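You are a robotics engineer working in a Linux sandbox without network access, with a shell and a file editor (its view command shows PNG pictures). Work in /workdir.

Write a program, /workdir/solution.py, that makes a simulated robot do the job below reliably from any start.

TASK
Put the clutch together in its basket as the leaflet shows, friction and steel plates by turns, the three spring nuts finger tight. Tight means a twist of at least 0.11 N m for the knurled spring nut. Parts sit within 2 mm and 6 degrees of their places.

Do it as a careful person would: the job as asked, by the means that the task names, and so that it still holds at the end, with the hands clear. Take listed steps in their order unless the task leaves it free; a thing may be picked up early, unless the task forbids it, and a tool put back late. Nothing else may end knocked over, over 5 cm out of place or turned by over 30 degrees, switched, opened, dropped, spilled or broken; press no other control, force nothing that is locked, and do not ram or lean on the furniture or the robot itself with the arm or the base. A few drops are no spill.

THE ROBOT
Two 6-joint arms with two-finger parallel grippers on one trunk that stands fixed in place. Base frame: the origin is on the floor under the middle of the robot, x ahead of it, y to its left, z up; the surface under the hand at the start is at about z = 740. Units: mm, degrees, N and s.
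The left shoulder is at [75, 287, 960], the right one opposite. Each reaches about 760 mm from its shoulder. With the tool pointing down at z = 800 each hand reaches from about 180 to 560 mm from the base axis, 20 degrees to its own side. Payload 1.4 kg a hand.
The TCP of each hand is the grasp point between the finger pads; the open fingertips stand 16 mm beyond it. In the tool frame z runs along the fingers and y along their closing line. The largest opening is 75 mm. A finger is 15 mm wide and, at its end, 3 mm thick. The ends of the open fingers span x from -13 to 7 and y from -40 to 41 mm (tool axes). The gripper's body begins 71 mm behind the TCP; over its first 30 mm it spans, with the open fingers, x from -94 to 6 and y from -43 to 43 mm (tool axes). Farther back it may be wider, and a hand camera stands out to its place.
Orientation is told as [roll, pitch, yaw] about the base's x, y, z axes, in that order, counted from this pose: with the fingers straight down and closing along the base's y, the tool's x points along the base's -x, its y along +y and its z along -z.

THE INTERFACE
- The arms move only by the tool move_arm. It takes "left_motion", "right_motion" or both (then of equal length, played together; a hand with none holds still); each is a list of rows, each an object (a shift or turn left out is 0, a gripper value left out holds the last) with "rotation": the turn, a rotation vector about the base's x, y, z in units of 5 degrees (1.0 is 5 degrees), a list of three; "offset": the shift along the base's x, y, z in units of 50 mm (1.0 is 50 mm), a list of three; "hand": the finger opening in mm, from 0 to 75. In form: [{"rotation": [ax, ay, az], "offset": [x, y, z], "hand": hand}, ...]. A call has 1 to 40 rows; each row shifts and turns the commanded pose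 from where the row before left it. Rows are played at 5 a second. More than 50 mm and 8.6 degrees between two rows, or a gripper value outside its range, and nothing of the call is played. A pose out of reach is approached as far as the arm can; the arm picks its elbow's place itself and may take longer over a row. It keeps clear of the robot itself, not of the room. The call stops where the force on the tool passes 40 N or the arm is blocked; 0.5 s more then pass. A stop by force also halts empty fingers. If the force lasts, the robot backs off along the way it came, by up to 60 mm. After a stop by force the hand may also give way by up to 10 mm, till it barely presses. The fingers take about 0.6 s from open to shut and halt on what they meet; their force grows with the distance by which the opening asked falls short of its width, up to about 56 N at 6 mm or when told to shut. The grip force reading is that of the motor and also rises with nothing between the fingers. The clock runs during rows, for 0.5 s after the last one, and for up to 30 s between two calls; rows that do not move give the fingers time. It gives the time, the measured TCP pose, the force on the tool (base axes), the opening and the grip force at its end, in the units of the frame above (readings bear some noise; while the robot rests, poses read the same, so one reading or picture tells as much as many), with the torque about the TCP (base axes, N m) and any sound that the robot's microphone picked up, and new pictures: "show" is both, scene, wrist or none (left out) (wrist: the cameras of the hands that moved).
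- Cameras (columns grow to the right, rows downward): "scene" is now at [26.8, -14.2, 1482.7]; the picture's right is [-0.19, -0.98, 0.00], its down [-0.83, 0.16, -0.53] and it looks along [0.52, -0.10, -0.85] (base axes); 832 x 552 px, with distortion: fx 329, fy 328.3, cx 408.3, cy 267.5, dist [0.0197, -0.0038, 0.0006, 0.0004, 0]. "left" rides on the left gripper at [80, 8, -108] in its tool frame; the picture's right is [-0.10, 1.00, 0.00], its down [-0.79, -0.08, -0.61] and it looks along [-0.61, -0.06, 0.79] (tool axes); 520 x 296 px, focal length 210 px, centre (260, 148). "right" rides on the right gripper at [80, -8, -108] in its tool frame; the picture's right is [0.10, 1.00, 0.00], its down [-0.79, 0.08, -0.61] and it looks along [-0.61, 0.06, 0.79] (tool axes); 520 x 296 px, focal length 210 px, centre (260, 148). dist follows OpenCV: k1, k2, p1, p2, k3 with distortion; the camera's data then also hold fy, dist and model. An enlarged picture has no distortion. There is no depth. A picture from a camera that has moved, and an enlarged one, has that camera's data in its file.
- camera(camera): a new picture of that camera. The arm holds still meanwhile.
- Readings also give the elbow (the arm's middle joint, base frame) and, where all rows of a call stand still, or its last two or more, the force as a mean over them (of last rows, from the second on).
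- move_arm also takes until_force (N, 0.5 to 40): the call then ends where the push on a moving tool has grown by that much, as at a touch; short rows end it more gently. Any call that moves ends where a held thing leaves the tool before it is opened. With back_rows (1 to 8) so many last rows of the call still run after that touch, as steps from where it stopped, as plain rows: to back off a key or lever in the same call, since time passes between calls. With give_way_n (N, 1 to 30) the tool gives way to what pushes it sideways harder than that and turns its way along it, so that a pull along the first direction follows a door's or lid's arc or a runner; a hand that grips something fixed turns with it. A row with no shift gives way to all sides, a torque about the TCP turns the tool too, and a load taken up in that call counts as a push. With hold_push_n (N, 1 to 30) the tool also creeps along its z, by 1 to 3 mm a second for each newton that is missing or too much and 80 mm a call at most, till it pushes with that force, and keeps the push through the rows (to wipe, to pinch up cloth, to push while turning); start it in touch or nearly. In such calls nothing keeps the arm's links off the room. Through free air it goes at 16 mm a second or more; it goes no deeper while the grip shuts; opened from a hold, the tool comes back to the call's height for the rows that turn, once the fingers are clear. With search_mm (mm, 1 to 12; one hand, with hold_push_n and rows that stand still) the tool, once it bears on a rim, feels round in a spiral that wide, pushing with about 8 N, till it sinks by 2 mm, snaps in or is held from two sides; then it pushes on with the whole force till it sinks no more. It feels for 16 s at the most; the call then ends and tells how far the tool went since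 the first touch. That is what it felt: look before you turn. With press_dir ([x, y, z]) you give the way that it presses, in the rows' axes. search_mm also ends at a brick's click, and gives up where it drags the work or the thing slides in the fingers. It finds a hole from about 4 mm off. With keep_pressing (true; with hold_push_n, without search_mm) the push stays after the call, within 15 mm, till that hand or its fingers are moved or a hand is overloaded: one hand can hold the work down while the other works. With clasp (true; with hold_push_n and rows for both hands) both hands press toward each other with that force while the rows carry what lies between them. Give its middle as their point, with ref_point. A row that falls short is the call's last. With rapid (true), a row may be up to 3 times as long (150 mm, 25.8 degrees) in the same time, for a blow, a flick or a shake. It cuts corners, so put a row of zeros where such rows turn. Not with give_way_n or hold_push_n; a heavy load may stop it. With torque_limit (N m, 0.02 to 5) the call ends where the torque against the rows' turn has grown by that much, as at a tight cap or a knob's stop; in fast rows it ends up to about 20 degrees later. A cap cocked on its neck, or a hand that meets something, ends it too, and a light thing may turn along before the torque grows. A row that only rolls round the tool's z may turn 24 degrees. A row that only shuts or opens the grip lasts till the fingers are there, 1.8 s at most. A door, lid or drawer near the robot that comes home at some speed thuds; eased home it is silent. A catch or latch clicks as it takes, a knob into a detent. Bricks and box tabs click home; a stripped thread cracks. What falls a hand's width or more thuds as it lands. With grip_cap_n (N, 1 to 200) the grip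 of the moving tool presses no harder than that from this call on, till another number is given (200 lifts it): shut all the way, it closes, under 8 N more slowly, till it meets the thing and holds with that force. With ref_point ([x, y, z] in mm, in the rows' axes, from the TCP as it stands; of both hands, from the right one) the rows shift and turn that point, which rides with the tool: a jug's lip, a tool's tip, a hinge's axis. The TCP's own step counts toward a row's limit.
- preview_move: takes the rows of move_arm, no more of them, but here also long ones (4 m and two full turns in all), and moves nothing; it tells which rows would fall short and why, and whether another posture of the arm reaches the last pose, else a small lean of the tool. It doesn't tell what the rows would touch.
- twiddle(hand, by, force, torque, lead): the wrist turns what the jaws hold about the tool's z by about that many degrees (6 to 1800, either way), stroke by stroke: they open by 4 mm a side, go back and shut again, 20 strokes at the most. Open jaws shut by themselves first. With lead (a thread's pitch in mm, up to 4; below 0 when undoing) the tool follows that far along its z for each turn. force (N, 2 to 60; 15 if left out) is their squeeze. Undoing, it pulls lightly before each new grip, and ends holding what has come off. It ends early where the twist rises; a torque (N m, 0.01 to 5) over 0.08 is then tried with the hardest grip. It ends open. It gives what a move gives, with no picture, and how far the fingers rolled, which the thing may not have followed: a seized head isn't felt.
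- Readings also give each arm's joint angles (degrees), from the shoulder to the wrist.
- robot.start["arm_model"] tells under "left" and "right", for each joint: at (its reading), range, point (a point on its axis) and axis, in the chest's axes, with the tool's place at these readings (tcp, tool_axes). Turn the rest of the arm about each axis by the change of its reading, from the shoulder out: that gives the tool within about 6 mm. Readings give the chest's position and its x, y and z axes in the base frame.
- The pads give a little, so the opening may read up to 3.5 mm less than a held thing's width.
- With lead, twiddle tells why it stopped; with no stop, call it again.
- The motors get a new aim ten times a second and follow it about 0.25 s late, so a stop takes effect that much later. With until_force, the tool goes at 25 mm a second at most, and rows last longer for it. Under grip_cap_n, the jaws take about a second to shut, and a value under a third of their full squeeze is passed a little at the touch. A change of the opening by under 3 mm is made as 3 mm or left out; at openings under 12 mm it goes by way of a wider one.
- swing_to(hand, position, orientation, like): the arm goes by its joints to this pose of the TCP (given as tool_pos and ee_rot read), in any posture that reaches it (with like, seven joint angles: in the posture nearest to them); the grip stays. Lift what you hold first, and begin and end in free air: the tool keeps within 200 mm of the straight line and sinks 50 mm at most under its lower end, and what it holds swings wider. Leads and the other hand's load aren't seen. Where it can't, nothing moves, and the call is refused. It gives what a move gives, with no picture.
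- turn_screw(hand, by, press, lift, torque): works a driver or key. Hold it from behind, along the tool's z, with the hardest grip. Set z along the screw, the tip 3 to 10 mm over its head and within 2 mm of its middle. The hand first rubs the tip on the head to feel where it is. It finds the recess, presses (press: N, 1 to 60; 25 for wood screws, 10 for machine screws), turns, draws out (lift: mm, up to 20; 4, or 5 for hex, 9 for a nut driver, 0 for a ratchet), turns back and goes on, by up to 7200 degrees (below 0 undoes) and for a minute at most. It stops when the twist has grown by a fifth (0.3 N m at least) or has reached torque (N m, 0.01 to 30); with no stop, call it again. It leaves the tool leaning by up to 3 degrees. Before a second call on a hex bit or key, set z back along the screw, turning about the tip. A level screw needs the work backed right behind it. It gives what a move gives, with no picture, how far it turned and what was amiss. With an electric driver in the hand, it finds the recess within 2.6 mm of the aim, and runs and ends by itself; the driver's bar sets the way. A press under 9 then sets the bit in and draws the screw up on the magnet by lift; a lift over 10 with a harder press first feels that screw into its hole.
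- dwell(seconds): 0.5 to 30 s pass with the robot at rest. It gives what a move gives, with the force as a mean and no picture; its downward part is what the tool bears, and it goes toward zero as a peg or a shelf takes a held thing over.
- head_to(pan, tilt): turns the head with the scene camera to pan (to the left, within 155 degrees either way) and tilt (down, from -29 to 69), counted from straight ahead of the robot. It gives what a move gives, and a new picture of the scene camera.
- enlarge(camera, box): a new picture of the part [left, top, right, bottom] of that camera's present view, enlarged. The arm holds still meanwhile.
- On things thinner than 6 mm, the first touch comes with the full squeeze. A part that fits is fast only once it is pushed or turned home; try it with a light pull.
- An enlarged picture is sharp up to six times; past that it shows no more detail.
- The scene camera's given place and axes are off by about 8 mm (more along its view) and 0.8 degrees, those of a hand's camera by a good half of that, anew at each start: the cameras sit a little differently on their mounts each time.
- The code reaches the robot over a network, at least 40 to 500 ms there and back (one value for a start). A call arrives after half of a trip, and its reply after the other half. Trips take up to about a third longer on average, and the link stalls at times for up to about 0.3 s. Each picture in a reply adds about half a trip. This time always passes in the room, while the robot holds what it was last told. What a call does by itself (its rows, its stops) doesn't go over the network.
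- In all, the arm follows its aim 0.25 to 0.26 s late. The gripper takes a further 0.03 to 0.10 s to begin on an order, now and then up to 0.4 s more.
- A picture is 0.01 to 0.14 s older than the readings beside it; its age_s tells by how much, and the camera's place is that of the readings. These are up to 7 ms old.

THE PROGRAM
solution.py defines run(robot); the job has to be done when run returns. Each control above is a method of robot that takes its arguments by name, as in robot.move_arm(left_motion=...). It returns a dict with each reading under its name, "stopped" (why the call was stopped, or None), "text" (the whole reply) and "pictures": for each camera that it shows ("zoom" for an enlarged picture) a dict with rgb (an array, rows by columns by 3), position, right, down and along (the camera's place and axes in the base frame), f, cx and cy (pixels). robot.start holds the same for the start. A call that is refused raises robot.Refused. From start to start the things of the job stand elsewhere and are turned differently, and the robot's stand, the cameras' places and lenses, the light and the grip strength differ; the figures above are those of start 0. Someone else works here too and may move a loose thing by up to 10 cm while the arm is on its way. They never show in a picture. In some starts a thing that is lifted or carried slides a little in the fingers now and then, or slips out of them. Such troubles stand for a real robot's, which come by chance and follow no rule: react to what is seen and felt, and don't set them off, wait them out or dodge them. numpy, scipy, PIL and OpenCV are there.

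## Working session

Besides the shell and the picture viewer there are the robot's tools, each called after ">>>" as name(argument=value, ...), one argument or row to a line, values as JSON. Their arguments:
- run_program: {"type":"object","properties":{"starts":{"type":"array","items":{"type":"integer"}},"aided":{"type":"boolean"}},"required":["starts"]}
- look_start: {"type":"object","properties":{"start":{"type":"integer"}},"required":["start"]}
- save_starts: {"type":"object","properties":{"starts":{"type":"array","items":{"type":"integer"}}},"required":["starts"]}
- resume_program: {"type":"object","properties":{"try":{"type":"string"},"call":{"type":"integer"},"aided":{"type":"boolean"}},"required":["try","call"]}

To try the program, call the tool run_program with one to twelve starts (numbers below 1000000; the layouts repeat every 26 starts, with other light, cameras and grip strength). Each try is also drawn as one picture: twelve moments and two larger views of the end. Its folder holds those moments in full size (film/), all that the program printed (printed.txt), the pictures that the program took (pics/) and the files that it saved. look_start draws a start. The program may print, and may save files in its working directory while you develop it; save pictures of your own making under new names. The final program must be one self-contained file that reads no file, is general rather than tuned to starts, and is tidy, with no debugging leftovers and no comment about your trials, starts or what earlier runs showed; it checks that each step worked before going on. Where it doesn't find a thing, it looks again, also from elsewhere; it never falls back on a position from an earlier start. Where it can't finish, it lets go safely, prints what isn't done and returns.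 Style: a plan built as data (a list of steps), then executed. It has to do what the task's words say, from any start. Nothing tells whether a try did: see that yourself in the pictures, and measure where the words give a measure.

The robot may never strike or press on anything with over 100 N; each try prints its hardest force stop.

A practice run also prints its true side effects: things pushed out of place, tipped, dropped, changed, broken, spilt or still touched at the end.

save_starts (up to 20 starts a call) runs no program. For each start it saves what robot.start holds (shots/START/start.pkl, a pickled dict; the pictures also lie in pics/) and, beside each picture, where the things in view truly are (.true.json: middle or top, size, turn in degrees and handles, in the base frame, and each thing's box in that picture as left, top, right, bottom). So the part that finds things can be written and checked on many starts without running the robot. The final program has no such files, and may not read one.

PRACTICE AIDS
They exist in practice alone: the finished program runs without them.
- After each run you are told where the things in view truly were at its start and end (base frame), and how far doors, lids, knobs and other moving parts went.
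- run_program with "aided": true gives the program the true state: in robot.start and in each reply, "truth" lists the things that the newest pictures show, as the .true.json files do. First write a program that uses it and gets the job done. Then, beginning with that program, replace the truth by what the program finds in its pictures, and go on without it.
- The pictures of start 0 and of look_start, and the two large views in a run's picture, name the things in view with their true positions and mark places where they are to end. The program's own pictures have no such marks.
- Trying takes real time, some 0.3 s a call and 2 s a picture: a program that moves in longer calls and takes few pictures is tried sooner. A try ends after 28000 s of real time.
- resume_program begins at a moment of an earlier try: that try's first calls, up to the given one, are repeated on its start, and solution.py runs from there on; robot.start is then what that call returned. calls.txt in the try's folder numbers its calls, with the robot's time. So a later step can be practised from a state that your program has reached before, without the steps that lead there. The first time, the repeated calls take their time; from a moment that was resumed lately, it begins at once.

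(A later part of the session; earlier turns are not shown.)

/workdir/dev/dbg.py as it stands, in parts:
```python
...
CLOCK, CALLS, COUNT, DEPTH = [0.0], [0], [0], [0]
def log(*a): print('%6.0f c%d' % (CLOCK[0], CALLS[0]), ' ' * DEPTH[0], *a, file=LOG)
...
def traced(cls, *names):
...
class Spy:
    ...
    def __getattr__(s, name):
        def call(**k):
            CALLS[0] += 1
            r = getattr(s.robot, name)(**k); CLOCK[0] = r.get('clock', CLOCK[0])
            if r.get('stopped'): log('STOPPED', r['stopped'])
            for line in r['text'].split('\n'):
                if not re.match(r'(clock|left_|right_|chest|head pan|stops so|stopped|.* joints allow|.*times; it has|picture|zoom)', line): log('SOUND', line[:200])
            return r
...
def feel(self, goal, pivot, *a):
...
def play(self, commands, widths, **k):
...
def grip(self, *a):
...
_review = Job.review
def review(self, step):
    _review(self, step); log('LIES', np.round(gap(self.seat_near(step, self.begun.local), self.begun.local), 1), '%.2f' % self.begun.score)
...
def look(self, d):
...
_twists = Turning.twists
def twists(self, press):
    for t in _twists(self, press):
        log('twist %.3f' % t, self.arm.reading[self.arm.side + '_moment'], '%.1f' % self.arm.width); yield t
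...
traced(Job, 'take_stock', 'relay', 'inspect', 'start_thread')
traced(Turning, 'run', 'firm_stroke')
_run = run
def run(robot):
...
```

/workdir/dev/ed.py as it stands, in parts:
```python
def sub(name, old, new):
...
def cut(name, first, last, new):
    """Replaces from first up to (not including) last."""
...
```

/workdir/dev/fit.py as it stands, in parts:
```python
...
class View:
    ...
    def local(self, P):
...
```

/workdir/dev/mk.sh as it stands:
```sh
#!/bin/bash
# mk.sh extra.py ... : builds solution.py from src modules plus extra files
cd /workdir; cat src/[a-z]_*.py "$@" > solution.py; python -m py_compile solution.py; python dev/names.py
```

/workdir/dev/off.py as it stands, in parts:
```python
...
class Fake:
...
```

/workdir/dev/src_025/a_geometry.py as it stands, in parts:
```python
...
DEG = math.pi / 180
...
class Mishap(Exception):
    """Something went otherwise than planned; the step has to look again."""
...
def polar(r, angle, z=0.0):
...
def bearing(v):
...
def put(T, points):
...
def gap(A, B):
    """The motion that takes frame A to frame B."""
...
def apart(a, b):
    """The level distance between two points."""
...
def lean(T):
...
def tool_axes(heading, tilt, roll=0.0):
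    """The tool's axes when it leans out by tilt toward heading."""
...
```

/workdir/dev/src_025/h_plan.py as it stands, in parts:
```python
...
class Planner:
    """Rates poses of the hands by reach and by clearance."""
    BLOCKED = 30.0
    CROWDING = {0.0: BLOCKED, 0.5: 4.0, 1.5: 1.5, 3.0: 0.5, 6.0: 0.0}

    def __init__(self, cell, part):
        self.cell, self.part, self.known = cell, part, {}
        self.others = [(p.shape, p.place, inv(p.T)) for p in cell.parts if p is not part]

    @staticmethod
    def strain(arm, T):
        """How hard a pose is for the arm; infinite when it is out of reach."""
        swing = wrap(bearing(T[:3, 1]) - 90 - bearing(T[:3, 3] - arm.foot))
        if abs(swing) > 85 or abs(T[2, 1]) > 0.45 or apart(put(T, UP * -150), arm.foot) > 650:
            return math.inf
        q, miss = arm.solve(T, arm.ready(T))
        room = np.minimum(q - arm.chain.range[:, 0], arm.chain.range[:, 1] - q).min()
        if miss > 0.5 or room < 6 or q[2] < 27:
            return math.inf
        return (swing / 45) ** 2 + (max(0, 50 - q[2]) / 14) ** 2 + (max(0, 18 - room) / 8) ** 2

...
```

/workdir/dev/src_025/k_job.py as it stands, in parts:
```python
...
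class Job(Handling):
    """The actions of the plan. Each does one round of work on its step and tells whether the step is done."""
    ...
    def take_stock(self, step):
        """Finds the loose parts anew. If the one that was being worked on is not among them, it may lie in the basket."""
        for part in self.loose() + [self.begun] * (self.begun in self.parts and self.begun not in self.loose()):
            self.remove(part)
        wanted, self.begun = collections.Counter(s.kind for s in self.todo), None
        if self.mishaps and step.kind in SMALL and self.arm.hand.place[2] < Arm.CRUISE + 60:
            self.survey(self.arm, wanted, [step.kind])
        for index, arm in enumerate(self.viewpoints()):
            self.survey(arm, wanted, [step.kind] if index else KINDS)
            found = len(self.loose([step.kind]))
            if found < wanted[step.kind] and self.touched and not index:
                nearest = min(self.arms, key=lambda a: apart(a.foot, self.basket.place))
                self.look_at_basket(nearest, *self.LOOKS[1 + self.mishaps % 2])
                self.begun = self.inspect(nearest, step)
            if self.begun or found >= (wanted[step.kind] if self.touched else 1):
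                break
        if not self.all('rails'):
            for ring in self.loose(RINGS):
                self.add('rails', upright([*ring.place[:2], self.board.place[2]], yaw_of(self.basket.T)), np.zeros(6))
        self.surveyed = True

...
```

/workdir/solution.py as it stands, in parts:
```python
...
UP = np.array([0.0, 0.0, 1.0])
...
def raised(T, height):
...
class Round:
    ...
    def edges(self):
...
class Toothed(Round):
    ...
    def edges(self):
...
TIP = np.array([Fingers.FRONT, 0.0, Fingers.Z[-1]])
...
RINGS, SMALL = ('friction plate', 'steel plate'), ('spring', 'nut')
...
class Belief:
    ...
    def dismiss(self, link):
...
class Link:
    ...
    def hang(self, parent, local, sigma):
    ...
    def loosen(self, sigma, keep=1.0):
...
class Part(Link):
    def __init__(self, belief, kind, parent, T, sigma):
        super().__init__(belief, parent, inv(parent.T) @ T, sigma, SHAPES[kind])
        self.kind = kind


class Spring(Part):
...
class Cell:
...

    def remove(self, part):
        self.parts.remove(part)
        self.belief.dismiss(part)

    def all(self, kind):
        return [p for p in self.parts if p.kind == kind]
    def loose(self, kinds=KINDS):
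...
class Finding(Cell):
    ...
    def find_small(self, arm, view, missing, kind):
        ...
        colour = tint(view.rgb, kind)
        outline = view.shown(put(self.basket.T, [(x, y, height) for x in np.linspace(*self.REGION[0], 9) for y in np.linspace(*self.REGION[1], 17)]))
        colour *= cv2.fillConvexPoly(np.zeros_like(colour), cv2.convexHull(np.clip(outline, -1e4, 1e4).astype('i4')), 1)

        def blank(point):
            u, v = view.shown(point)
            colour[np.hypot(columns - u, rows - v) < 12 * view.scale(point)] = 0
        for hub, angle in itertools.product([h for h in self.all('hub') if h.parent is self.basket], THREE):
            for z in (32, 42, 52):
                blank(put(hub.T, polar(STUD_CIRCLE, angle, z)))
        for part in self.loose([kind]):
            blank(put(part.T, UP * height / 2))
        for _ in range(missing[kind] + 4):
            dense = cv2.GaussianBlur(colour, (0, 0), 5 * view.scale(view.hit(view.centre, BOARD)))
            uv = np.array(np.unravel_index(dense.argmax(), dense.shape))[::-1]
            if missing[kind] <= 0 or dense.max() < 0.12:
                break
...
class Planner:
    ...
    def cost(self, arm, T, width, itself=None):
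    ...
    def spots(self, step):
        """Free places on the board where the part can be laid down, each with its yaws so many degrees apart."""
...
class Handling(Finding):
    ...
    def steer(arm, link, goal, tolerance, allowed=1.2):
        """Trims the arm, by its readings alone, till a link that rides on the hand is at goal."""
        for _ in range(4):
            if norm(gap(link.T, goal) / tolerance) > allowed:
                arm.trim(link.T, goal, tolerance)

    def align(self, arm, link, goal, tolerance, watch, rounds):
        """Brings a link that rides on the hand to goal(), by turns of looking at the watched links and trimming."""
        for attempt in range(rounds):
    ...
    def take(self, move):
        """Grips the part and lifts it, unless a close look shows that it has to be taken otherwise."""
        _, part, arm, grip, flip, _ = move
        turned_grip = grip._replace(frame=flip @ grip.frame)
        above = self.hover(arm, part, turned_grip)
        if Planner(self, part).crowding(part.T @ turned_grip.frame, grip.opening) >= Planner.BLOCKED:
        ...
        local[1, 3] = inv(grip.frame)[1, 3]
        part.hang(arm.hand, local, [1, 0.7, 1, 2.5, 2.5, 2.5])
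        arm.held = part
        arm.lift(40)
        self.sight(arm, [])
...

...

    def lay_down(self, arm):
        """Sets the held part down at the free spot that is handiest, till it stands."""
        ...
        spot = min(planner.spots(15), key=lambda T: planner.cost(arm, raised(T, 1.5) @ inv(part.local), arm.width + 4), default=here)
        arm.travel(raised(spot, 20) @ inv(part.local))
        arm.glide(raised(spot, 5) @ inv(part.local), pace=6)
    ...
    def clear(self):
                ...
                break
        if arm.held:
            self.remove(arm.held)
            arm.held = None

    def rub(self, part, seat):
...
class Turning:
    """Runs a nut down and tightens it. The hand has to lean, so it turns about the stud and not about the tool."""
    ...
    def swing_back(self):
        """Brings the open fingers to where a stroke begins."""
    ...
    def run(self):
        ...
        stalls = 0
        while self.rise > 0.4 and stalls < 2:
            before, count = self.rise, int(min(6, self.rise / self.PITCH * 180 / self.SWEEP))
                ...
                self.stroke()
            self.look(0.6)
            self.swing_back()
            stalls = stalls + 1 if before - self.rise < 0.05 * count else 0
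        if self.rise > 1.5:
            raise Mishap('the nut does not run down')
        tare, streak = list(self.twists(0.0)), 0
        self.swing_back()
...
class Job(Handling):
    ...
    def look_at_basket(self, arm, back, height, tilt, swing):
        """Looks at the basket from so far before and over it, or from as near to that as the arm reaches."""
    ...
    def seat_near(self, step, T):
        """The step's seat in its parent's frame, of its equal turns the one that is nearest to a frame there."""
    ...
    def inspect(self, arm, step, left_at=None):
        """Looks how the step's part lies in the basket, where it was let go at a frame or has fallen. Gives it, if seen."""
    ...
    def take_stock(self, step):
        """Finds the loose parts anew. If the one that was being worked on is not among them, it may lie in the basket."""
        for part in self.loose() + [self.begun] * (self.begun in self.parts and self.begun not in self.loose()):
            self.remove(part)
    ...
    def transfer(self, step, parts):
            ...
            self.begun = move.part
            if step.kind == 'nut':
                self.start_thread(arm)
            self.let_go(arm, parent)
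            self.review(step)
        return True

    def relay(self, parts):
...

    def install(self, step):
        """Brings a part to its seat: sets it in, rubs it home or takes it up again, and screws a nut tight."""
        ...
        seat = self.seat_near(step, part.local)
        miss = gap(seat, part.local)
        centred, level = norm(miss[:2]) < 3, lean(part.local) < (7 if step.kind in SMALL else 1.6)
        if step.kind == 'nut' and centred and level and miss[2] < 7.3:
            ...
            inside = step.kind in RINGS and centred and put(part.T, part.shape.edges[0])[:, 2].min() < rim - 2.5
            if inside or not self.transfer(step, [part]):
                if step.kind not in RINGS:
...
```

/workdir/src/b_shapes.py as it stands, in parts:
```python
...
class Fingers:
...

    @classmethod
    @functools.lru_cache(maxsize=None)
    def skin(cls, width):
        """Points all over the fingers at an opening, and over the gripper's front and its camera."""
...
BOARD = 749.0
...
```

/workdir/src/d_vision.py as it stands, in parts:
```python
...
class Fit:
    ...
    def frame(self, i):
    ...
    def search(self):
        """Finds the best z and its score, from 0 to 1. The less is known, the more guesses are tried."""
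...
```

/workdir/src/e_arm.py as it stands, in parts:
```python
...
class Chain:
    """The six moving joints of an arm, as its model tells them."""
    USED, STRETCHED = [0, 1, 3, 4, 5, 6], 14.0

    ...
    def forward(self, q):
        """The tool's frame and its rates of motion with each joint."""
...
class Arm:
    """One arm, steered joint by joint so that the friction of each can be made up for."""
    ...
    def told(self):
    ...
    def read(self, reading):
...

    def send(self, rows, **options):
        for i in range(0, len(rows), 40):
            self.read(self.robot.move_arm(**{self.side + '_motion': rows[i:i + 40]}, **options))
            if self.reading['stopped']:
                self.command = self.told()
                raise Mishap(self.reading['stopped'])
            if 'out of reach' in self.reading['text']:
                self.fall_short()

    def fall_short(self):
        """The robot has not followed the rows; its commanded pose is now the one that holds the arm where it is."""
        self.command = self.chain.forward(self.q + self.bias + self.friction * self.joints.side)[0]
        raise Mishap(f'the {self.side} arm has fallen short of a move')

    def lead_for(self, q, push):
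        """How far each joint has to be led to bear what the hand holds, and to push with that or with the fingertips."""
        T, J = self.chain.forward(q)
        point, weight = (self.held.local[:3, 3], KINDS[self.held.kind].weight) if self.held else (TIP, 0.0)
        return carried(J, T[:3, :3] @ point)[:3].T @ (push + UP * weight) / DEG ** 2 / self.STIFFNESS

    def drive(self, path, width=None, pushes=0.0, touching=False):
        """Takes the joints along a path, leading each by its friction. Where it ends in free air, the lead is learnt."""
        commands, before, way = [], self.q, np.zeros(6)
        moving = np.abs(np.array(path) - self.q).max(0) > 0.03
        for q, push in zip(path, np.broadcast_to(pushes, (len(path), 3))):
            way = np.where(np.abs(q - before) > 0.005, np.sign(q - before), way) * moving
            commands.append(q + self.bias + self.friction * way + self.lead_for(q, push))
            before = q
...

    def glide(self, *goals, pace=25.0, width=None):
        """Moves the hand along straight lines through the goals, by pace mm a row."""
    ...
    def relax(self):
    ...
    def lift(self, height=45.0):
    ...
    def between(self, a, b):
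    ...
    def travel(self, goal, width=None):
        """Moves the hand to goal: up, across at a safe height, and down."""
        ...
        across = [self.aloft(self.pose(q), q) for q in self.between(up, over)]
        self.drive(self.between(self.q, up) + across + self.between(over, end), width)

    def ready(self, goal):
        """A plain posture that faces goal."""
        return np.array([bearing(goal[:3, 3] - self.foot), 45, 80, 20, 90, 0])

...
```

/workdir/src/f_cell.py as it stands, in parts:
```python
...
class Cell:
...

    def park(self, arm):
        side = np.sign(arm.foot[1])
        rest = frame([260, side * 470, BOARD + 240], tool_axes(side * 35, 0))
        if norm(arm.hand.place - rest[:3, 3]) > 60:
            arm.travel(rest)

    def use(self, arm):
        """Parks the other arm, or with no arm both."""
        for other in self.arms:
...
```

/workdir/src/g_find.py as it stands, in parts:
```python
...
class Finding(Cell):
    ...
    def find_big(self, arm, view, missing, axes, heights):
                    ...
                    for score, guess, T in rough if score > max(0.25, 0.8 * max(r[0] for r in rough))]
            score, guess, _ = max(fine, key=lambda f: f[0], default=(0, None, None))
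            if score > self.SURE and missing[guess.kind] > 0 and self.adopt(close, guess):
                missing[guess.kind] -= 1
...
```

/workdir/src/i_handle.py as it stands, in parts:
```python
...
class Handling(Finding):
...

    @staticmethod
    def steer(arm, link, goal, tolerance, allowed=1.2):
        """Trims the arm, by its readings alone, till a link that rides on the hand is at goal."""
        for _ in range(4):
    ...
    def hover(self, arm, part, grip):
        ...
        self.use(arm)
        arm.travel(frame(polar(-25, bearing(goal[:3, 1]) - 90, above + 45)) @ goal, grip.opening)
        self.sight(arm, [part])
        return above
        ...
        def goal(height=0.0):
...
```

```bash
cd /workdir; head -c 900 runs/030_start11/body.txt; echo; python - <<'E'
exec(open('/workdir/dev/off.py').read())
import re
rows={}
for l in open('/workdir/runs/030_start11/body.txt'):
    w=l.split(); tilt,z,y,h,x=map(float,w[:5]); t=' '.join(w[5:])
    m=re.findall(r'row (\d+)[^|]*?(\d+) mm',t)
    rows.setdefault((tilt,z),[]).append((y,h,m[:1], 'itself' in t or 'robot' in t))
for k in [(0,755),(20,755),(40,755),(20,850),(20,950),(-30,755)]: print(k,rows[k])
E
```

```text
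-30 755 -60 -40 380.0 right hand would fall short: row 1, 6, 7, 8 (row 1: joint 4 at its end (1 is at the shoulder); short by 12.0 mm and 2.0 degrees; no clear posture reaches the last pose from here)
-30 755 -60 0 380.0 right hand would fall short: row 1, 5, 6, 7, 8 (row 1: joint 4 at its end (1 is at the shoulder); short by 47.0 mm and 11.0 degrees; no clear posture reaches the last pose from here)
-30 755 -60 40 380.0 right hand would fall short: row 1, 5, 6, 7, 8 (row 1: joint 4 at its end (1 is at the shoulder); short by 9.0 mm and 3.0 degrees; no clear posture reaches the last pose from here)
-30 755 -200 -40 380.0 right hand would fall short: row 6, 7, 8 (row 6: the arm would meet the robot's body; short by 43.0 mm and 0.0 degrees; no clear posture reaches the last pose from here)
-30 755 -200 0 380.0 right hand would fall short: row 6, 7, 8 (row 6: the arm would meet the robot's 
(0, 755) [(-60.0, -40.0, [('6', '0')], True), (-60.0, 0.0, [('5', '0')], True), (-60.0, 40.0, [('5', '0')], True), (-200.0, -40.0, [('5', '0')], True), (-200.0, 0.0, [('5', '0')], True), (-200.0, 40.0, [('5', '0')], True), (-350.0, -40.0, [('5', '0')], True), (-350.0, 0.0, [('5', '0')], True), (-350.0, 40.0, [('5', '0')], True)]
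(20, 755) [(-60.0, -40.0, [('5', '0')], True), (-60.0, 0.0, [('6', '0')], True), (-60.0, 40.0, [('6', '0')], True), (-200.0, -40.0, [('5', '0')], True), (-200.0, 0.0, [('5', '0')], True), (-200.0, 40.0, [('6', '0')], True), (-350.0, -40.0, [('6', '0')], True), (-350.0, 0.0, [('5', '0')], True), (-350.0, 40.0, [('5', '0')], True)]
(40, 755) [(-60.0, -40.0, [('5', '0')], True), (-60.0, 0.0, [('5', '0')], True), (-60.0, 40.0, [('6', '0')], True), (-200.0, -40.0, [('5', '0')], True), (-200.0, 0.0, [('5', '0')], True), (-200.0, 40.0, [('6', '0')], True), (-350.0, -40.0, [('6', '0')], True), (-350.0, 0.0, [('5', '0')], True), (-350.0, 40.0, [('5', '0')], True)]
(20, 850) [(-60.0, -40.0, [('8', '0')], True), (-60.0, 0.0, [('7', '0')], True), (-60.0, 40.0, [('7', '0')], True), (-200.0, -40.0, [('7', '0')], True), (-200.0, 0.0, [('7', '0')], True), (-200.0, 40.0, [('7', '0')], True), (-350.0, -40.0, [('7', '0')], True), (-350.0, 0.0, [('6', '0')], True), (-350.0, 40.0, [('7', '0')], True)]
(20, 950) [(-60.0, -40.0, [], False), (-60.0, 0.0, [], False), (-60.0, 40.0, [], False), (-200.0, -40.0, [], False), (-200.0, 0.0, [], False), (-200.0, 40.0, [('8', '0')], True), (-350.0, -40.0, [('8', '0')], True), (-350.0, 0.0, [('7', '0')], True), (-350.0, 40.0, [('8', '0')], True)]
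(-30, 755) [(-60.0, -40.0, [('1', '0')], False), (-60.0, 0.0, [('1', '0')], False), (-60.0, 40.0, [('1', '0')], False), (-200.0, -40.0, [('6', '0')], True), (-200.0, 0.0, [('6', '0')], True), (-200.0, 40.0, [('5', '0')], True), (-350.0, -40.0, [('5', '0')], True), (-350.0, 0.0, [('6', '0')], True), (-350.0, 40.0, [('6', '0')], True)]
```

```bash
cd /workdir; python - <<'E'
exec(open('/workdir/dev/off.py').read())
import re
rows={}
for l in open('/workdir/runs/030_start11/body.txt'):
    w=l.split(); tilt,z,y,h,x=map(float,w[:5]); t=' '.join(w[5:])
    m=re.search(r"row (\d+): the arm would meet the robot's body; short by ([\d.]+)",t)
    if m:
        xl=x-50*(int(m[1])-1)+float(m[2]); T=frame([xl,y,z],tool_axes(h+bearing([300,y+287]),tilt)); c=put(T,[80,-8,-108])
        rows.setdefault((tilt,z),[]).append('%4.0f,%4.0f,%4.0f'%tuple(c))
for k in rows:
    if k[0] in (0,20,55): print(k,' | '.join(rows[k][::2]))
E
tail -5 runs/030_start11/log.txt | cut -c1-200
```

```text
(0.0, 755.0)   93, -64, 863 |  218,-140, 863 |  124,-230, 863 |  159,-292, 863 |  134,-395, 863
(0.0, 800.0)   93, -64, 908 |  218,-140, 908 |  113,-230, 908 |  159,-292, 908 |  132,-395, 908
(0.0, 850.0)   93, -64, 958 |  199,-140, 958 |  110,-230, 958 |  145,-292, 958 |  124,-395, 958
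(0.0, 900.0)   28,-140,1008 |   29,-230,1008 |  118,-292,1008 |   99,-395,1008
(0.0, 950.0)   28,-140,1058 |   23,-230,1058 |   49,-341,1058
(20.0, 755.0)  191, -62, 829 |  216,-171, 829 |  192,-239, 829 |  189,-267, 829 |  191,-410, 829
(20.0, 800.0)   82, -62, 874 |  216,-171, 874 |  130,-239, 874 |  152,-267, 874 |  123,-410, 874
(20.0, 850.0)   64, -62, 924 |  195,-171, 924 |  127,-239, 924 |  129,-267, 924 |   99,-410, 924
(20.0, 900.0)   47,-162, 974 |  130,-298, 974 |  143,-335, 974
(20.0, 950.0)  108,-298,1024 |  104,-335,1024
(55.0, 755.0)  157, -61, 751 |  216,-193, 751 |  159,-420, 751
(55.0, 800.0)  189, -61, 796 |  218,-193, 796 |  194,-245, 796 |  192,-420, 796
(55.0, 850.0)  191, -61, 846 |  195,-193, 846 |  194,-245, 846 |  189,-249, 846 |  192,-420, 846
(55.0, 900.0)    1, -61, 896 |  130,-316, 896 |  127,-330, 896
(55.0, 950.0)    1, -61, 946 |  143,-316, 946 |  155,-330, 946
     2 c1  left [ 305.12  255.23 1044.1 ] [10.01 -8.6  97.16 75.14 89.84  0.13]
     5 c2  right [ 305.72 -342.39 1044.  ] [-9.89 -8.44 97.03 75.21 90.21  0.36]
```

```bash
cd /workdir; grep -n "=====\|!!" runs/027_start10/log.txt | tail -22 | cut -c1-160; n=$(grep -n "start_thread" runs/027_start10/log.txt | cut -d: -f1 | head -3); echo $n
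```

```text
18:    44 c21  ===== put in the hub
102:   105 c54   !! take Mishap the right hand does not get to where it should
240:   271 c146  ===== put in friction plate 1
279:   338 c185  ===== put in steel plate 1
311:   389 c217  ===== put in friction plate 2
339:   458 c267   !! set_in Mishap the friction plate is not seen in the hand
436:   579 c339  ===== put in steel plate 2
485:   662 c391  ===== put in friction plate 3
527:   758 c445   !! set_in Mishap the friction plate has slid in the fingers
618:   873 c504  ===== put on the pressure plate
651:   924 c533  ===== put on spring 1
691:   991 c572  ===== put on spring 2
723:  1041 c600  ===== put on spring 3
770:  1118 c644  ===== screw on nut 1
820:  1202 c699   !! set_in Mishap the right hand cannot reach where it is to go
823:  1209 c701    !! lay_down Mishap the right arm has fallen short of a move
825:  1216 c704    !! lay_down Mishap the right arm has fallen short of a move
835:  1227 c710   !! take_stock Mishap the right arm has fallen short of a move
847:  1239 c716   !! take_stock Mishap the right arm has fallen short of a move
861:  1256 c725   !! take_stock Mishap the basket is not seen where it was
877:  1278 c736   !! take_stock Mishap the basket is not seen where it was
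891:  1296 c745   !! take_stock Mishap the basket is not seen where it was
797
```

```bash
cd /workdir; sed -n 770,826p runs/027_start10/log.txt | cut -c1-230; grep -h "LIES" runs/027_start*/log.txt | awk '{print $NF}' | sort -n | uniq -c | tr '\n' ' '
```

```text
  1118 c644  ===== screw on nut 1
  1118 c644  take Move(1.1 nut(402.5 -221.1 746.5 | -0.0 lean 0.0) right tilt 41 open 30 gc 0.6)
  1130 c646   fit 335 z 1.4 0.1s nut 0.51 n128 [-0.1  2.1  0.2 -0.3 -0.  -0. ]
  1130 c646   fit 336 z 0.6 0.1s nut 0.52 n128 [-0.1  2.1  0.1 -0.3 -0.3  0. ]
  1133 c648   fit 337 z 1.3 0.1s nut 0.54 n127 [-0.5  1.2 -0.  -0.2 -0.  -0. ]
  1135 c650   fit 338 z 0.6 0.1s nut 0.54 n127 [-0.3  0.2 -0.2 -0.   0.  -0. ]
  1135 c650   aligned fingers [-0.1  0.2 -0.3 -0.1 -0.1 -0.4]
  1137 c652   fit 339 z 1.5 0.0s nut 0.58 n127 [-0.2  1.  -0.7 -0.1 -0.   0. ]
  1143 c657   fit 340 z 1.1 0.0s nut 0.57 n127 [ 0.  -0.6 -0.4  0.   0.   0. ]
  1143 c657   aligned fingers [ 0.9  0.4 -1.1 -0.2  0.  -0.2]
  1145 c658   grip (0,) 16.8 53.8
  1147 c660   fit 341 z 0.2 0.0s nut 0.67 n91 [ 0.2  0.1  0.  -0.1 -0.  -0.1]
  1147 c660  take -> True
  1147 c660  set_in right grip [. .]
  1152 c662   fit 342 z 0.4 0.0s nut 0.67 n91 [-0.  -0.   0.   0.1  0.  -0. ]
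  1152 c663   fit 343 z 2.2 0.1s basket 0.55 n139 [ 2.   0.9 -1.7  0.3 -0.   0.1] hub 0.45 n54 [ 2.1  1.  -1.4  0.3 -0.1  0.2]
  1155 c665   fit 344 z 0.2 0.0s nut 0.67 n91 [-0. -0.  0.  0. -0. -0.]
  1155 c666   fit 345 z 1.6 0.1s basket 0.61 n98 [ 0.9 -0.2 -0.3 -0.1  0.1 -0.1] hub 0.39 n40 [ 1.  -0.3 -0.3 -0.   0.  -0.1]
  1161 c671   fit 346 z 0.1 0.0s nut 0.67 n91 [-0. -0.  0.  0. -0. -0.]
  1161 c672   fit 347 z 1.5 0.1s basket 0.57 n103 [ 0.8  0.9  0.  -0.1  0.1  0.1] hub 0.42 n39 [ 0.8  0.8 -0.  -0.1  0.   0.1]
  1165 c675   fit 348 z 0.0 0.0s nut 0.67 n91 [-0. -0.  0. -0.  0.  0.]
  1165 c676   fit 349 z 0.8 0.1s basket 0.58 n109 [-0.3 -0.2 -0.4 -0.   0.1 -0.1] hub 0.41 n38 [-0.2 -0.2 -0.4 -0.   0.  -0. ]
  1165 c676   aligned nut [ 0.1  0.4  1.   0.4  0.8 -0.1]
  1165 c676   feel [-0.3 -0.3 -6.8 -0.4 -0.8  0.1] (1.2, 2.2, 0.0)
  1174 c678   fit 350 z 0.5 0.0s nut 0.66 n91 [ 0.   0.  -0.  -0.2  0.   0.1]
  1174 c679   fit 351 z 1.0 0.1s basket 0.57 n119 [-0.5 -1.   0.6 -0.   0.1  0.1] hub 0.52 n26 [-0.4 -1.   0.5 -0.1  0.  -0. ]
  1174 c679   worked True [ 0.2  0.3  0.4  0.  -0.1 -0.4] in hand [-0.1  0.1 -1.4 -0.3 -0.1 -0.1]
  1174 c679  start_thread right
  1177 c680  let_go right hub(606.4 -97.5 783.0 | 0.6 lean 0.1)
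  1180 c682   grip (22.1,) 22.6 0.0
  1183 c683  inspect right screw on nut 1 (629.1 -96.9 831.4 | -0.0 lean 0.0)
  1183 c684   fit 352 z 2.9 0.1s basket 0.41 n111 [ 2.  -2.5 -4.8  0.8  0.8  0.1] hub 0.30 n86 [ 1.5 -2.4 -4.6  0.7  1.5  0. ]
  1183 c684   fit 353 z 2.2 0.1s basket 0.37 n110 [ 3.  -3.2 -5.7  0.9  0.2  1.2] hub 0.32 n84 [ 2.2 -3.1 -5.2  0.9  0.8  1.1]
  1183 c685   best of 4 nut 0.40 (628.4 -92.9 835.5 | 1.4 lean 3.0) 0.2s
  1183 c685   best of 3 nut 0.45 (624.5 -92.3 837.7 | 0.7 lean 1.8) 0.1s
  1183 c685   fit 354 z 5.1 0.0s nut 0.40 n127 [ 4.   2.2 -1.4 -2.4  0.3 -1.8]
  1183 c685  inspect -> nut(628.8 -93.2 835.2 | 1.4 lean 3.0)
  1183 c685  LIES [ 0.5  3.4  9.7 -2.  -2.   0. ] 0.40
  1183 c685  take Move(1.1 nut(628.8 -93.2 835.2 | 1.4 lean 3.0) right tilt 41 open 30 gc 0.6)
  1188 c687   fit 355 z 6.0 0.1s nut 0.47 n127 [-4.7 -4.7  1.7  1.4 -0.2  1.5]
  1190 c689   fit 356 z 3.3 0.1s nut 0.55 n127 [ 2.5 -0.8 -2.   0.2  0.3  1. ]
  1192 c691   fit 357 z 1.5 0.1s nut 0.56 n127 [ 0.8  0.3 -0.6  0.   0.1  0.2]
  1192 c691   aligned fingers [ 0.8 -0.8  1.5 -0.6  0.3 -0.3]
  1195 c693   fit 358 z 2.4 0.1s nut 0.60 n127 [-1.2 -1.4  0.7  0.1 -0.   0.2]
  1198 c696   fit 359 z 0.7 0.1s nut 0.61 n127 [-0.4  0.2 -0.1 -0.   0.   0. ]
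  1198 c696   aligned fingers [ 0.8  0.8 -0.1 -0.1 -0.4  0.1]
  1200 c697   grip (0,) 16.8 54.7
  1202 c699   fit 360 z 4.4 0.1s nut 0.55 n94 [  0.1  -0.1   0.8 -10.8  -0.8  -0.6]
  1202 c699  take -> True
  1202 c699  set_in right grip [. .]
  1202 c699   !! set_in Mishap the right hand cannot reach where it is to go
  1202 c699  clear
  1206 c700   lay_down right
  1209 c701    !! lay_down Mishap the right arm has fallen short of a move
  1214 c703   lay_down right
  1216 c704    !! lay_down Mishap the right arm has fallen short of a move
  1218 c705  take_stock screw on nut 1
      1 0.40       1 0.44       2 0.45       1 0.46       6 0.47       7 0.48       3 0.49       6 0.50       6 0.51       4 0.52       8 0.53       2 0.54       8 0.55       8 0.56       8 0.57       9 0.58       4 0.59       4 0.60       7 0.61       4 0.62       9 0.63       4 0.64       3 0.65       9 0.66       3 0.67       5 0.68       2 0.69       1 0.70       4 0.72       1 0.73       3 0.75       1 0.76       1 0.77       1 0.80       1 0.82       1 0.83 
```

```bash
cd /workdir; python dev/mont.py 2>&1 | head -5; cat dev/mont.py; for k in basket; do grep -h " fit " runs/027_start*/log.txt | grep -o "s basket 0\.[0-9]*" | awk '{print $3}' | sort -n | uniq -c | tr '\n' ' '; done
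```

```text
Traceback (most recent call last):
  File "/workdir/dev/mont.py", line 12, in <module>
    a=sys.argv; mont(a[4:],int(a[1]),scale=float(a[2]),rot=a[3]=='r')
                               ~^^^
IndexError: list index out of range
import sys
from PIL import Image
def mont(files,cols,out='/workdir/pics/a.png',scale=1,rot=False):
    ims=[Image.open(f).convert('RGB') if isinstance(f,str) else Image.fromarray(f) for f in files]
    if rot: ims=[m.rotate(180) for m in ims]
    ims=[m.resize((int(m.width*scale),int(m.height*scale)),Image.LANCZOS) for m in ims]
    w=max(m.width for m in ims);h=max(m.height for m in ims)
    W=Image.new('RGB',(w*cols,h*((len(ims)+cols-1)//cols)))
    for i,m in enumerate(ims): W.paste(m,((i%cols)*w,(i//cols)*h))
    W.save(out)
if __name__=='__main__':
    a=sys.argv; mont(a[4:],int(a[1]),scale=float(a[2]),rot=a[3]=='r')
      2 0.01       2 0.03       1 0.05       1 0.06       1 0.14       1 0.24       1 0.34       2 0.35       3 0.37       9 0.39       3 0.40       4 0.41       5 0.42       5 0.43       7 0.44       5 0.45      13 0.46      13 0.47      24 0.48      42 0.49      65 0.50      84 0.51     101 0.52      93 0.53     100 0.54      95 0.55      65 0.56      87 0.57      57 0.58      62 0.59      54 0.60      48 0.61      58 0.62      47 0.63      31 0.64      32 0.65      17 0.66      10 0.67       6 0.68      10 0.69       5 0.70       4 0.71       2 0.72 
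```

```bash
cd /workdir; python dev/mont.py 2 0.6 n runs/027_start10/f351.jpg runs/027_start10/f352.jpg runs/027_start10/f354.jpg runs/027_start10/f356.jpg; grep -h " fit " runs/027_start*/log.txt | grep "s basket 0\.[34][0-9]" | grep -v "basket 0.4[5-9]" | cut -c1-150 | head -50
```

```text
    15 c8  fit 3 z 1.9 0.1s basket 0.39 n356 [-5.4 41.3 30.  -5.2 -2.5 -0.6]
    15 c8  fit 4 z 1.9 0.1s basket 0.39 n356 [-5.4 41.3 30.1 -5.2 -2.5 -0.6]
   134 c81   fit 55 z 1.0 0.1s basket 0.39 n337 [ 0.   0.6  1.4  0.  -0.2  0. ]
   134 c81   fit 56 z 0.5 0.1s basket 0.39 n338 [ 0.   0.6  1.4  0.  -0.2  0.1]
   211 c131   fit 83 z 4.4 0.1s basket 0.34 n173 [-1.4 -3.3 -0.3 -0.  -0.   0.3] hub 0.22 n146 [-1.5 -3.2 -0.4  0.1 -0.   0.2]
   312 c200   fit 117 z 2.0 0.1s basket 0.43 n158 [-0.9 -1.5 -0.3  0.1 -0.1 -0.1] hub 0.35 n120 [-0.8 -1.5 -0.2  0.1 -0.1 -0.1]
   476 c303   fit 162 z 3.2 0.1s basket 0.44 n191 [ 1.3 -0.3  0.8 -0.2  0.1  0.1] hub 0.42 n175 [ 1.2 -0.3  0.7 -0.2  0.1  0.1] steel plate 0.49 n147 
    16 c8  fit 3 z 1.4 0.1s basket 0.44 n334 [27.5 -1.1  8.5  1.1  0.6  1.2]
    16 c8  fit 4 z 1.4 0.1s basket 0.44 n334 [27.5 -1.1  8.5  1.2  0.6  1.2]
   128 c68   fit 40 z 0.3 0.1s basket 0.39 n374 [-0.5  0.3  0.3 -0.  -0.1 -0.1]
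   128 c68   fit 41 z 0.2 0.1s basket 0.39 n371 [-0.5  0.3  0.3 -0.  -0.1 -0.1]
   797 c477   fit 246 z 1.1 0.1s basket 0.44 n183 [-0.3  0.6 -0.2  0.6 -0.  -0.1] hub 0.25 n272 [-0.3  0.5 -0.1  0.5 -0.1 -0.2]
   271 c145   fit 76 z 0.4 0.1s basket 0.39 n350 [ 0.3 -0.3  0.1 -0.  -0.1 -0.1]
   271 c145   fit 77 z 0.2 0.1s basket 0.39 n350 [ 0.3 -0.3  0.1 -0.  -0.1 -0.1]
  1183 c684   fit 352 z 2.9 0.1s basket 0.41 n111 [ 2.  -2.5 -4.8  0.8  0.8  0.1] hub 0.30 n86 [ 1.5 -2.4 -4.6  0.7  1.5  0. ]
  1183 c684   fit 353 z 2.2 0.1s basket 0.37 n110 [ 3.  -3.2 -5.7  0.9  0.2  1.2] hub 0.32 n84 [ 2.2 -3.1 -5.2  0.9  0.8  1.1]
   135 c90   fit 53 z 0.3 0.1s basket 0.35 n304 [ 0.2  0.  -0.  -0.1 -0.1  0.1]
   135 c90   fit 54 z 0.2 0.1s basket 0.35 n304 [ 0.2  0.1 -0.  -0.1 -0.1  0.1]
   739 c577   fit 297 z 0.7 0.1s basket 0.44 n186 [ 0.6 -0.4  0.5 -0.1 -0.1 -0.1] hub 0.20 n213 [ 0.7 -0.5  0.4 -0.  -0.5 -0. ]
   739 c577   fit 298 z 0.6 0.1s basket 0.43 n186 [ 0.6 -0.5  0.5  0.  -0.1 -0.1] hub 0.20 n213 [ 0.7 -0.5  0.3  0.1 -0.5 -0. ]
    15 c8  fit 3 z 0.8 0.1s basket 0.43 n370 [ 10.8 -13.4  -0.7   1.7  -0.3  -0.8]
    15 c8  fit 4 z 0.8 0.1s basket 0.43 n370 [ 10.8 -13.4  -0.7   1.7  -0.3  -0.8]
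   109 c67   fit 45 z 0.5 0.1s basket 0.41 n292 [-0.6  0.2  0.5 -0.1 -0.   0.1]
   109 c67   fit 46 z 0.3 0.1s basket 0.41 n289 [-0.6  0.2  0.6 -0.1 -0.   0.1]
  1048 c674   fit 326 z 2.2 0.1s basket 0.42 n177 [ 1.8 -0.3  0.8 -0.1  0.   0.2] hub 0.43 n13 [ 1.6 -0.3  0.7 -0.1 -0.   0.2]
   112 c85   fit 44 z 0.6 0.1s basket 0.39 n285 [ 0.5  0.9  0.4 -0.   0.   0.1]
   112 c85   fit 45 z 0.4 0.1s basket 0.40 n283 [ 0.5  0.9  0.4 -0.1  0.1  0.1]
    15 c8  fit 3 z 1.1 0.1s basket 0.43 n351 [ 0.8  3.2  4.6 -1.1 -2.3  0.2]
    15 c8  fit 4 z 1.1 0.1s basket 0.42 n351 [ 0.8  3.3  4.7 -1.1 -2.3  0.2]
   125 c75   fit 47 z 0.4 0.1s basket 0.42 n290 [-0.4 -0.6 -0.6  0.1 -0.  -0. ]
   125 c75   fit 48 z 0.3 0.1s basket 0.42 n290 [-0.4 -0.6 -0.5  0.1 -0.   0. ]
   647 c397   fit 206 z 1.4 0.1s basket 0.44 n205 [ 0.5  0.2 -2.7  0.   0.2  0.1] hub 0.16 n253 [ 0.1  0.1 -3.   0.1 -0.4  0.4]
   108 c68   fit 41 z 0.4 0.1s basket 0.40 n384 [ 0.1  0.6 -0.1 -0.1  0.1  0.1]
   108 c68   fit 42 z 0.3 0.1s basket 0.40 n382 [ 0.2  0.6 -0.1 -0.1  0.1  0.1]
   130 c89   fit 47 z 1.0 0.1s basket 0.44 n375 [ 1.1 -0.7  1.1  0.   0.2 -0. ]
   472 c324   fit 164 z 0.7 0.1s basket 0.42 n139 [ 0.  -0.1  0.   0.  -0.   0.1] hub 0.19 n225 [ 0.1 -0.2 -0.1 -0.   0.2  0.1]
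   472 c324   fit 165 z 0.9 0.1s basket 0.41 n138 [ 0.1 -0.2 -0.2  0.3 -0.1  0.2] hub 0.20 n229 [ 0.2 -0.3 -0.3  0.2  0.3  0.1]
   122 c72   fit 43 z 1.2 0.1s basket 0.37 n357 [-1.3 -1.8 -0.7 -0.1  0.2 -0.2]
   122 c72   fit 44 z 0.7 0.1s basket 0.37 n355 [-1.2 -1.8 -0.7 -0.1  0.2 -0.2]
```

View /workdir/pics/a.png

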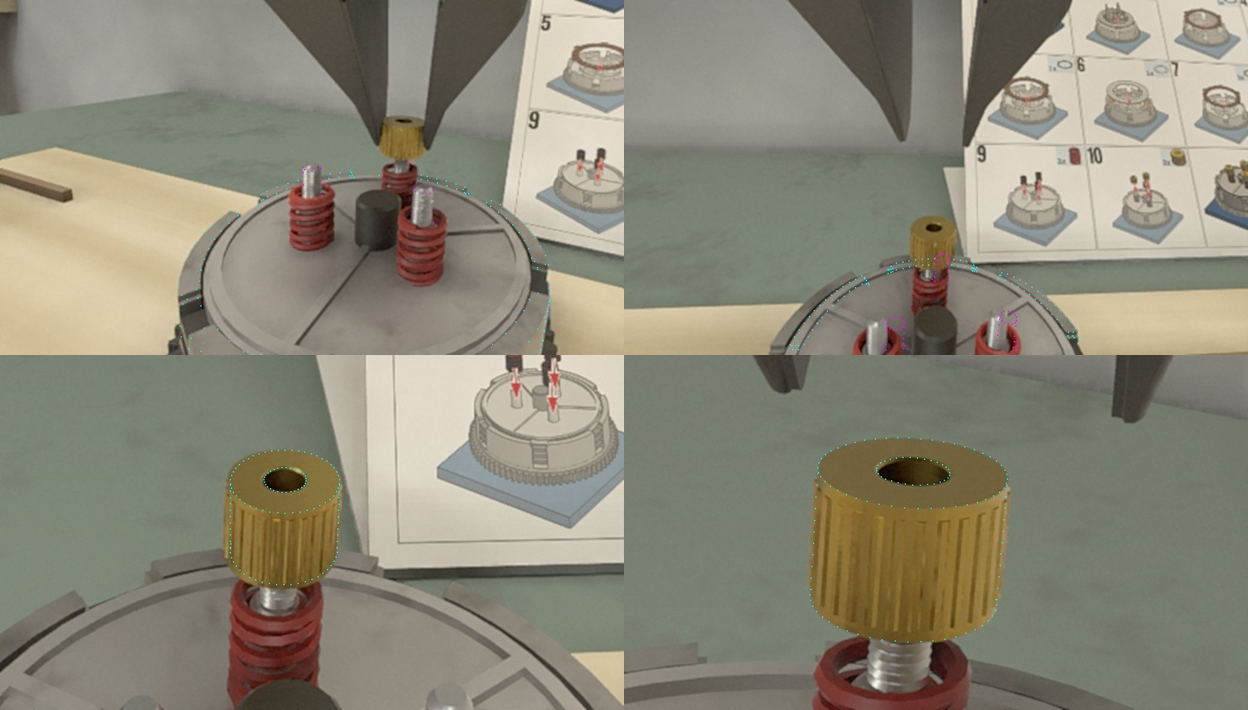

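```bash
cd /workdir; cp -r src dev/src_030; cat > /tmp/e.py <<'E'
from ed import *
# --- arm: anchor, shortfall
sub('e', "USED, STRETCHED = [0, 1, 3, 4, 5, 6], 14.0", "USED, STRETCHED = [0, 1, 3, 4, 5, 6], 21.0")
cut('e', "    def send(self, rows, **options):", "    def lead_for", '''    def send(self, rows, **options):
        for i in range(0, len(rows), 40):
            self.heed(self.robot.move_arm(**{self.side + '_motion': rows[i:i + 40]}, **options))
            if 'out of reach' in self.reading['text']:
                self.fall_short()

    def heed(self, reply):
        self.read(reply)
        if reply['stopped']:
            self.command = self.told()
            raise Mishap(reply['stopped'])

    def anchor(self):
        """Tells the robot the commanded pose outright, since rows tell only changes and what they lose adds up."""
        R = self.command[:3, :3] @ tool_axes(0, 0)
        angles = [bearing(R[2, ::-1]), -math.asin(R[2, 0]) / DEG, bearing(R[:, 0])]
        with contextlib.suppress(self.robot.Refused):
            self.heed(self.robot.swing_to(hand=self.side, position=self.command[:3, 3].tolist(), orientation=angles,
                                          like=self.reading[self.side + '_joint angles']))

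    def fall_short(self):
        """The robot has not followed the rows; its commanded pose is now the one that holds the arm where it is."""
        self.command = self.chain.forward(self.q + self.bias + self.friction * self.joints.side)[0]
        self.anchor()
        raise Mishap(f'the {self.side} arm has fallen short of a move')

''')
cut('e', "    def drive(self, path", "    def glide", '''    def drive(self, path, width=None, pushes=0.0, touching=False, far=False):
        """Takes the joints along a path, leading each by its friction. Where it ends in free air, the lead is learnt."""
        commands, before, way = [], self.q, np.zeros(6)
        moving = np.abs(np.array(path) - self.q).max(0) > 0.03
        for q, push in zip(path, np.broadcast_to(pushes, (len(path), 3))):
            way = np.where(np.abs(q - before) > 0.005, np.sign(q - before), way) * moving
            commands.append(q + self.bias + self.friction * way + self.lead_for(q, push))
            before = q
        self.play(commands, np.broadcast_to(width, len(path)))
        if far:
            self.anchor()
        if not touching:
            if norm(gap(self.told(), self.chain.forward(path[-1])[0]) / ([30] * 3 + [7] * 3)) > 1:
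                self.fall_short()
            short = np.clip(path[-1] - self.q, -0.8, 0.8) * np.abs(way)
            self.bias = np.clip(self.bias + 0.3 * short, -1.4, 1.4)
            self.friction = np.clip(self.friction + 0.1 * short * way, 0.6 * self.FRICTION, 1.6 * self.FRICTION)

''')
sub('e', "self.between(over, end), width)", "self.between(over, end), width, far=True)")
sub('e', "return np.array([bearing(goal[:3, 3] - self.foot), 45, 80, 20, 90, 0])", "return np.array([bearing(goal[:3, 3] - self.foot) * self.chain.axes[0, 2], 45, 80, 20, 90, 0])")
# --- parking
cut('f', "    def park(self, arm):", "    def use(", '''    def park(self, arm):
        """Folds the arm high at its own side, out of the way of the other and of the view."""
        side = np.sign(arm.foot[1])
        place = np.array([290, side * np.clip(side * self.basket.place[1] + 390 if self.basket else 340, 300, 430), BOARD + 295])
        if norm(arm.hand.place - place) > 60:
            arm.travel(frame(place, tool_axes(bearing(place - arm.foot), 15)))

''')
# --- body limit
sub('h', "    BLOCKED = 30.0\n", "    BLOCKED, TRUNK, CAMERA = 30.0, 205.0, (80, 0, -108)\n")
sub('h', '''    @staticmethod
    def strain(arm, T):
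        """How hard a pose is for the arm; infinite when it is out of reach."""''', '''    @classmethod
    def strain(cls, arm, T):
        """How hard a pose is for the arm; infinite when it is out of reach or brings the camera too near the trunk."""''')
sub('h', "        if miss > 0.5 or room < 6 or q[2] < 27:", "        if miss > 0.5 or room < 6 or put(arm.chain.forward(q)[0], cls.CAMERA)[0] < cls.TRUNK:")
sub('i', '''        arm.travel(frame(polar(-25, bearing(goal[:3, 1]) - 90, above + 45)) @ goal, grip.opening)
''', '''        poses = [frame(polar(-back, bearing(goal[:3, 1]) - 90, above + 45)) @ goal for back in (25, 12, 0)]
        arm.travel(min(poses, key=lambda T: Planner.strain(arm, T) == math.inf), grip.opening)
''')
# --- leaflet
sub('g', '''            score, guess, _ = max(fine, key=lambda f: f[0], default=(0, None, None))
            if score > self.SURE and missing''', '''            propped = [f for f in fine if lean(f[2]) < 22 or apart(f[2][:3, 3], self.basket.place) < 135]
            score, guess, _ = max(propped, key=lambda f: f[0], default=(0, None, None))
            if score > self.SURE and missing''')
sub('k', "if found < wanted[step.kind] and self.touched and not index:", "if (found < wanted[step.kind] or self.mishaps > 2) and self.touched and not index:")
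E
PYTHONPATH=dev python /tmp/e.py; python - <<'E'
exec(open('/workdir/dev/off.py').read())
for n in (0,11):
    j=Job(Fake(n))
    for a in j.arms: print(a.side,a.foot,a.chain.axes[0],a.q,a.ready(a.told()))
E
```

```text
left [ 60.22 299.98 919.  ] [ 0.  0. -1.] [42.26 12.93 89.77 75.52 90.12 41.97] [47.7 45.  80.  20.  90.   0. ]
right [  59.98 -300.02  919.  ] [0. 0. 1.] [10.28  5.12 99.11 74.86 89.46 10.46] [12.39 45.   80.   20.   90.    0.  ]
left [ 60.12 300.18 919.  ] [ 0.  0. -1.] [27.83 10.16 88.02 81.18 89.43 27.65] [32.35 45.   80.   20.   90.    0.  ]
right [  59.88 -299.82  919.  ] [0. 0. 1.] [32.73 18.18 83.14 77.89 90.26 32.4 ] [36.78 45.   80.   20.   90.    0.  ]
```

```bash
cd /workdir; cat > /tmp/e.py <<'E'
from ed import *
sub('f', '''    def remove(self, part):
        self.parts.remove(part)
        self.belief.dismiss(part)
''', '''    def remove(self, part):
        if part in self.parts:
            self.parts.remove(part)
            self.belief.dismiss(part)
''')
sub('k', "for part in self.loose() + [self.begun] * (self.begun in self.parts and self.begun not in self.loose()):", "for part in self.loose() + [self.begun]:")
sub('g', "for z in (32, 42, 52):", "for z in (32, 42, 52, 58):")
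# lay down / put back
sub('i', '''        part.hang(arm.hand, local, [1, 0.7, 1, 2.5, 2.5, 2.5])
        arm.held = part
''', '''        arm.held, part.taken_at = part, part.T @ flip
        part.hang(arm.hand, local, [1, 0.7, 1, 2.5, 2.5, 2.5])
''')
cut('i', "    def lay_down(self, arm):", "        arm.travel(raised(spot, 20)", '''    def lay_down(self, arm, back=False):
        """Sets the held part down at the free spot that is handiest, or back where it was taken, till it stands."""
        part, planner = arm.held, Planner(self, arm.held)
        costs = [(planner.cost(arm, raised(T, 1.5) @ inv(part.local), arm.width + 4), T) for T in planner.spots(15) if not back]
        _, spot = min([(2 * Planner.BLOCKED, part.taken_at)] + costs, key=lambda c: c[0])
''')
sub('i', '''        for _ in range(4):
            with contextlib.suppress(Mishap, self.robot.Refused):
                if arm.held and arm.width > self.EMPTY:
                    arm.lift()
                    self.lay_down(arm)
''', '''        for attempt in range(5):
            with contextlib.suppress(Mishap, self.robot.Refused):
                if arm.held and arm.width > self.EMPTY:
                    arm.lift(np.clip(Arm.CRUISE + 20 - arm.hand.place[2], 10, 45))
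                    self.lay_down(arm, attempt > 1)
''')
sub('i', '''        if arm.held:
            self.remove(arm.held)
            arm.held = None
''', '''        self.remove(arm.held)
        arm.held = None
''')
sub('f', '''        self.kind = kind

''', '''        self.kind, self.taken_at = kind, None

''')
# review
cut('k', "    def review(self, step):", "    def install", '''    def seated(self, step, part):
        """Whether the part is in its seat or, for a nut, on its stud."""
        miss = gap(self.seat_near(step, part.local), part.local)
        return (norm(miss[:2]) < 3 and lean(part.local) < (7 if step.kind in SMALL else 1.6)
                and miss[2] < {'spring': 2.5, 'nut': 7.3}.get(step.kind, 1.6))

    def review(self, step):
        """Backs off to see how the part lies after it has been worked on. If that stays unclear, it looks from elsewhere."""
        arm, left_at = self.arm, self.begun.T
        back = 1.5 * (arm.hand.place[2] - self.basket.place[2] - 100)
        if back > 5:
            arm.glide(frame(polar(-back, bearing(arm.hand.T[:3, 1]) - 90)) @ arm.hand.T)
        self.remove(self.begun)
        self.begun = self.inspect(arm, step, left_at)
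        if not (self.begun and (self.seated(step, self.begun) or self.begun.score > self.SURE + 0.06)):
            self.remove(self.begun)
            self.look_at_basket(arm, *self.LOOKS[1])
            self.begun = self.inspect(arm, step, left_at)
        if not self.begun:
            raise Mishap(f'the {step.kind} is not seen in the basket')

''')
cut('k', "        miss = gap(seat, part.local)\n        centred, level", "            if inside or not", '''        if step.kind == 'nut':
            Turning(self, part, seat).run()
        elif not self.seated(step, part):
            rim, lowest = self.basket.place[2] + self.basket.shape.height, put(part.T, part.shape.edges[0])[:, 2].min()
            inside = step.kind in RINGS and apart(part.local[:3, 3], seat[:3, 3]) < 3 and lowest < rim - 2.5
''')
# nuts
sub('j', '''    def twists(self, press):''', '''    def seek(self):
        """Works a nut that does not sink onto its stud. It is not lifted for that, since it may have taken the thread."""
        arm, way = self.arm, (put(self.nut.parent.T, self.seat[:3, 3]) - self.nut.place) * [1, 1, 0]
        arm.grip(self.SHUT)
        arm.feel(frame(way - 2 * UP) @ arm.hand.T, TIP, self.PRESS, 2.0, 0.0)
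        arm.relax()
        arm.grip(self.OPEN)
        self.nut.loosen([2, 2, 0, 2, 2, 0])
        self.look(1.5)

    def twists(self, press):''')
sub('j', '''            self.look(0.6)
            self.swing_back()
            stalls = stalls + 1 if before - self.rise < 0.05 * count else 0
''', '''            self.look(0.6)
            stalls = stalls + 1 if before - self.rise < 0.05 * count else 0
            if stalls and self.rise > 5:
                self.seek()
            self.swing_back()
''')
sub('j', "while self.rise > 0.4 and stalls < 2:", "while self.rise > 0.4 and stalls < (2 if self.rise < 1.5 else 4):")
sub('dev/dbg.py', "traced(Turning, 'run', 'firm_stroke')", '''traced(Turning, 'run', 'firm_stroke', 'seek')
_anchor = Arm.anchor
def anchor(self):
    T = self.told(); _anchor(self); d = gap(T, self.told())
    print('A', CALLS[0], self.side[0], *np.round(d, 1), file=ANC)
    if norm(d[:3]) > 5: log('anchor jump', np.round(d, 1))
ANC = open('anchor.txt', 'w', buffering=1)
Arm.anchor = anchor''')
sub('dev/dbg.py', '''            r = getattr(s.robot, name)(**k); CLOCK[0]''', '''            try: r = getattr(s.robot, name)(**k)
            except s.Refused as e:
                log('REFUSED', name, str(e)[:200]); raise
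            CLOCK[0]''')
E
PYTHONPATH=dev python /tmp/e.py; dev/mk.sh dev/dbg.py; grep -n "way = np.where" solution.py | head -2; sed -n '/def glide/,/def feel/p' src/e_arm.py
```

```text
undefined: {}
912:            way = np.where(np.abs(q - before) > 0.005, np.sign(q - before), way) * moving
    def glide(self, *goals, pace=25.0, width=None):
        """Moves the hand along straight lines through the goals, by pace mm a row."""
        poses = []
        for here, goal in zip((self.hand.T,) + goals, goals):
            motion = gap(here, goal)
            n = int(1 + max(norm(motion[:3]), 4 * norm(motion[3:])) / pace)
            poses += [moved(here, motion * (i + 1) / n) for i in range(n)]
        self.drive(self.track(poses), width)

    def feel(self, goal, pivot, press, reach, twist, rows=30):
```

```bash
cd /workdir; for r in runs/02[4-7]_start*; do awk -v r=$r '/===== /{s=$0} /worked/{ if (s ~ /nut/) print r, $3,$4,$5,$6,$7,$8,$9,$10,$11}' $r/log.txt; done | cut -c6-80 | awk '{print $3}' | sort | uniq -c;  for r in runs/027_start*; do awk -v r=$r '/===== /{s=$0; n=0} /feel/{n++} /worked/{ if (s ~ /nut/) printf "%d ", n}' $r/log.txt; done
```

```text
      4 False
     30 True
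1 0 2 1 1 3 1 0 2 5 6 7 1 1 1 1 1 1 2 3 1 1 1 1 2 1 1 1 1 1 1 awk: fatal: cannot open file `runs/026_start12/log.txt' for reading: No such file or directory
```

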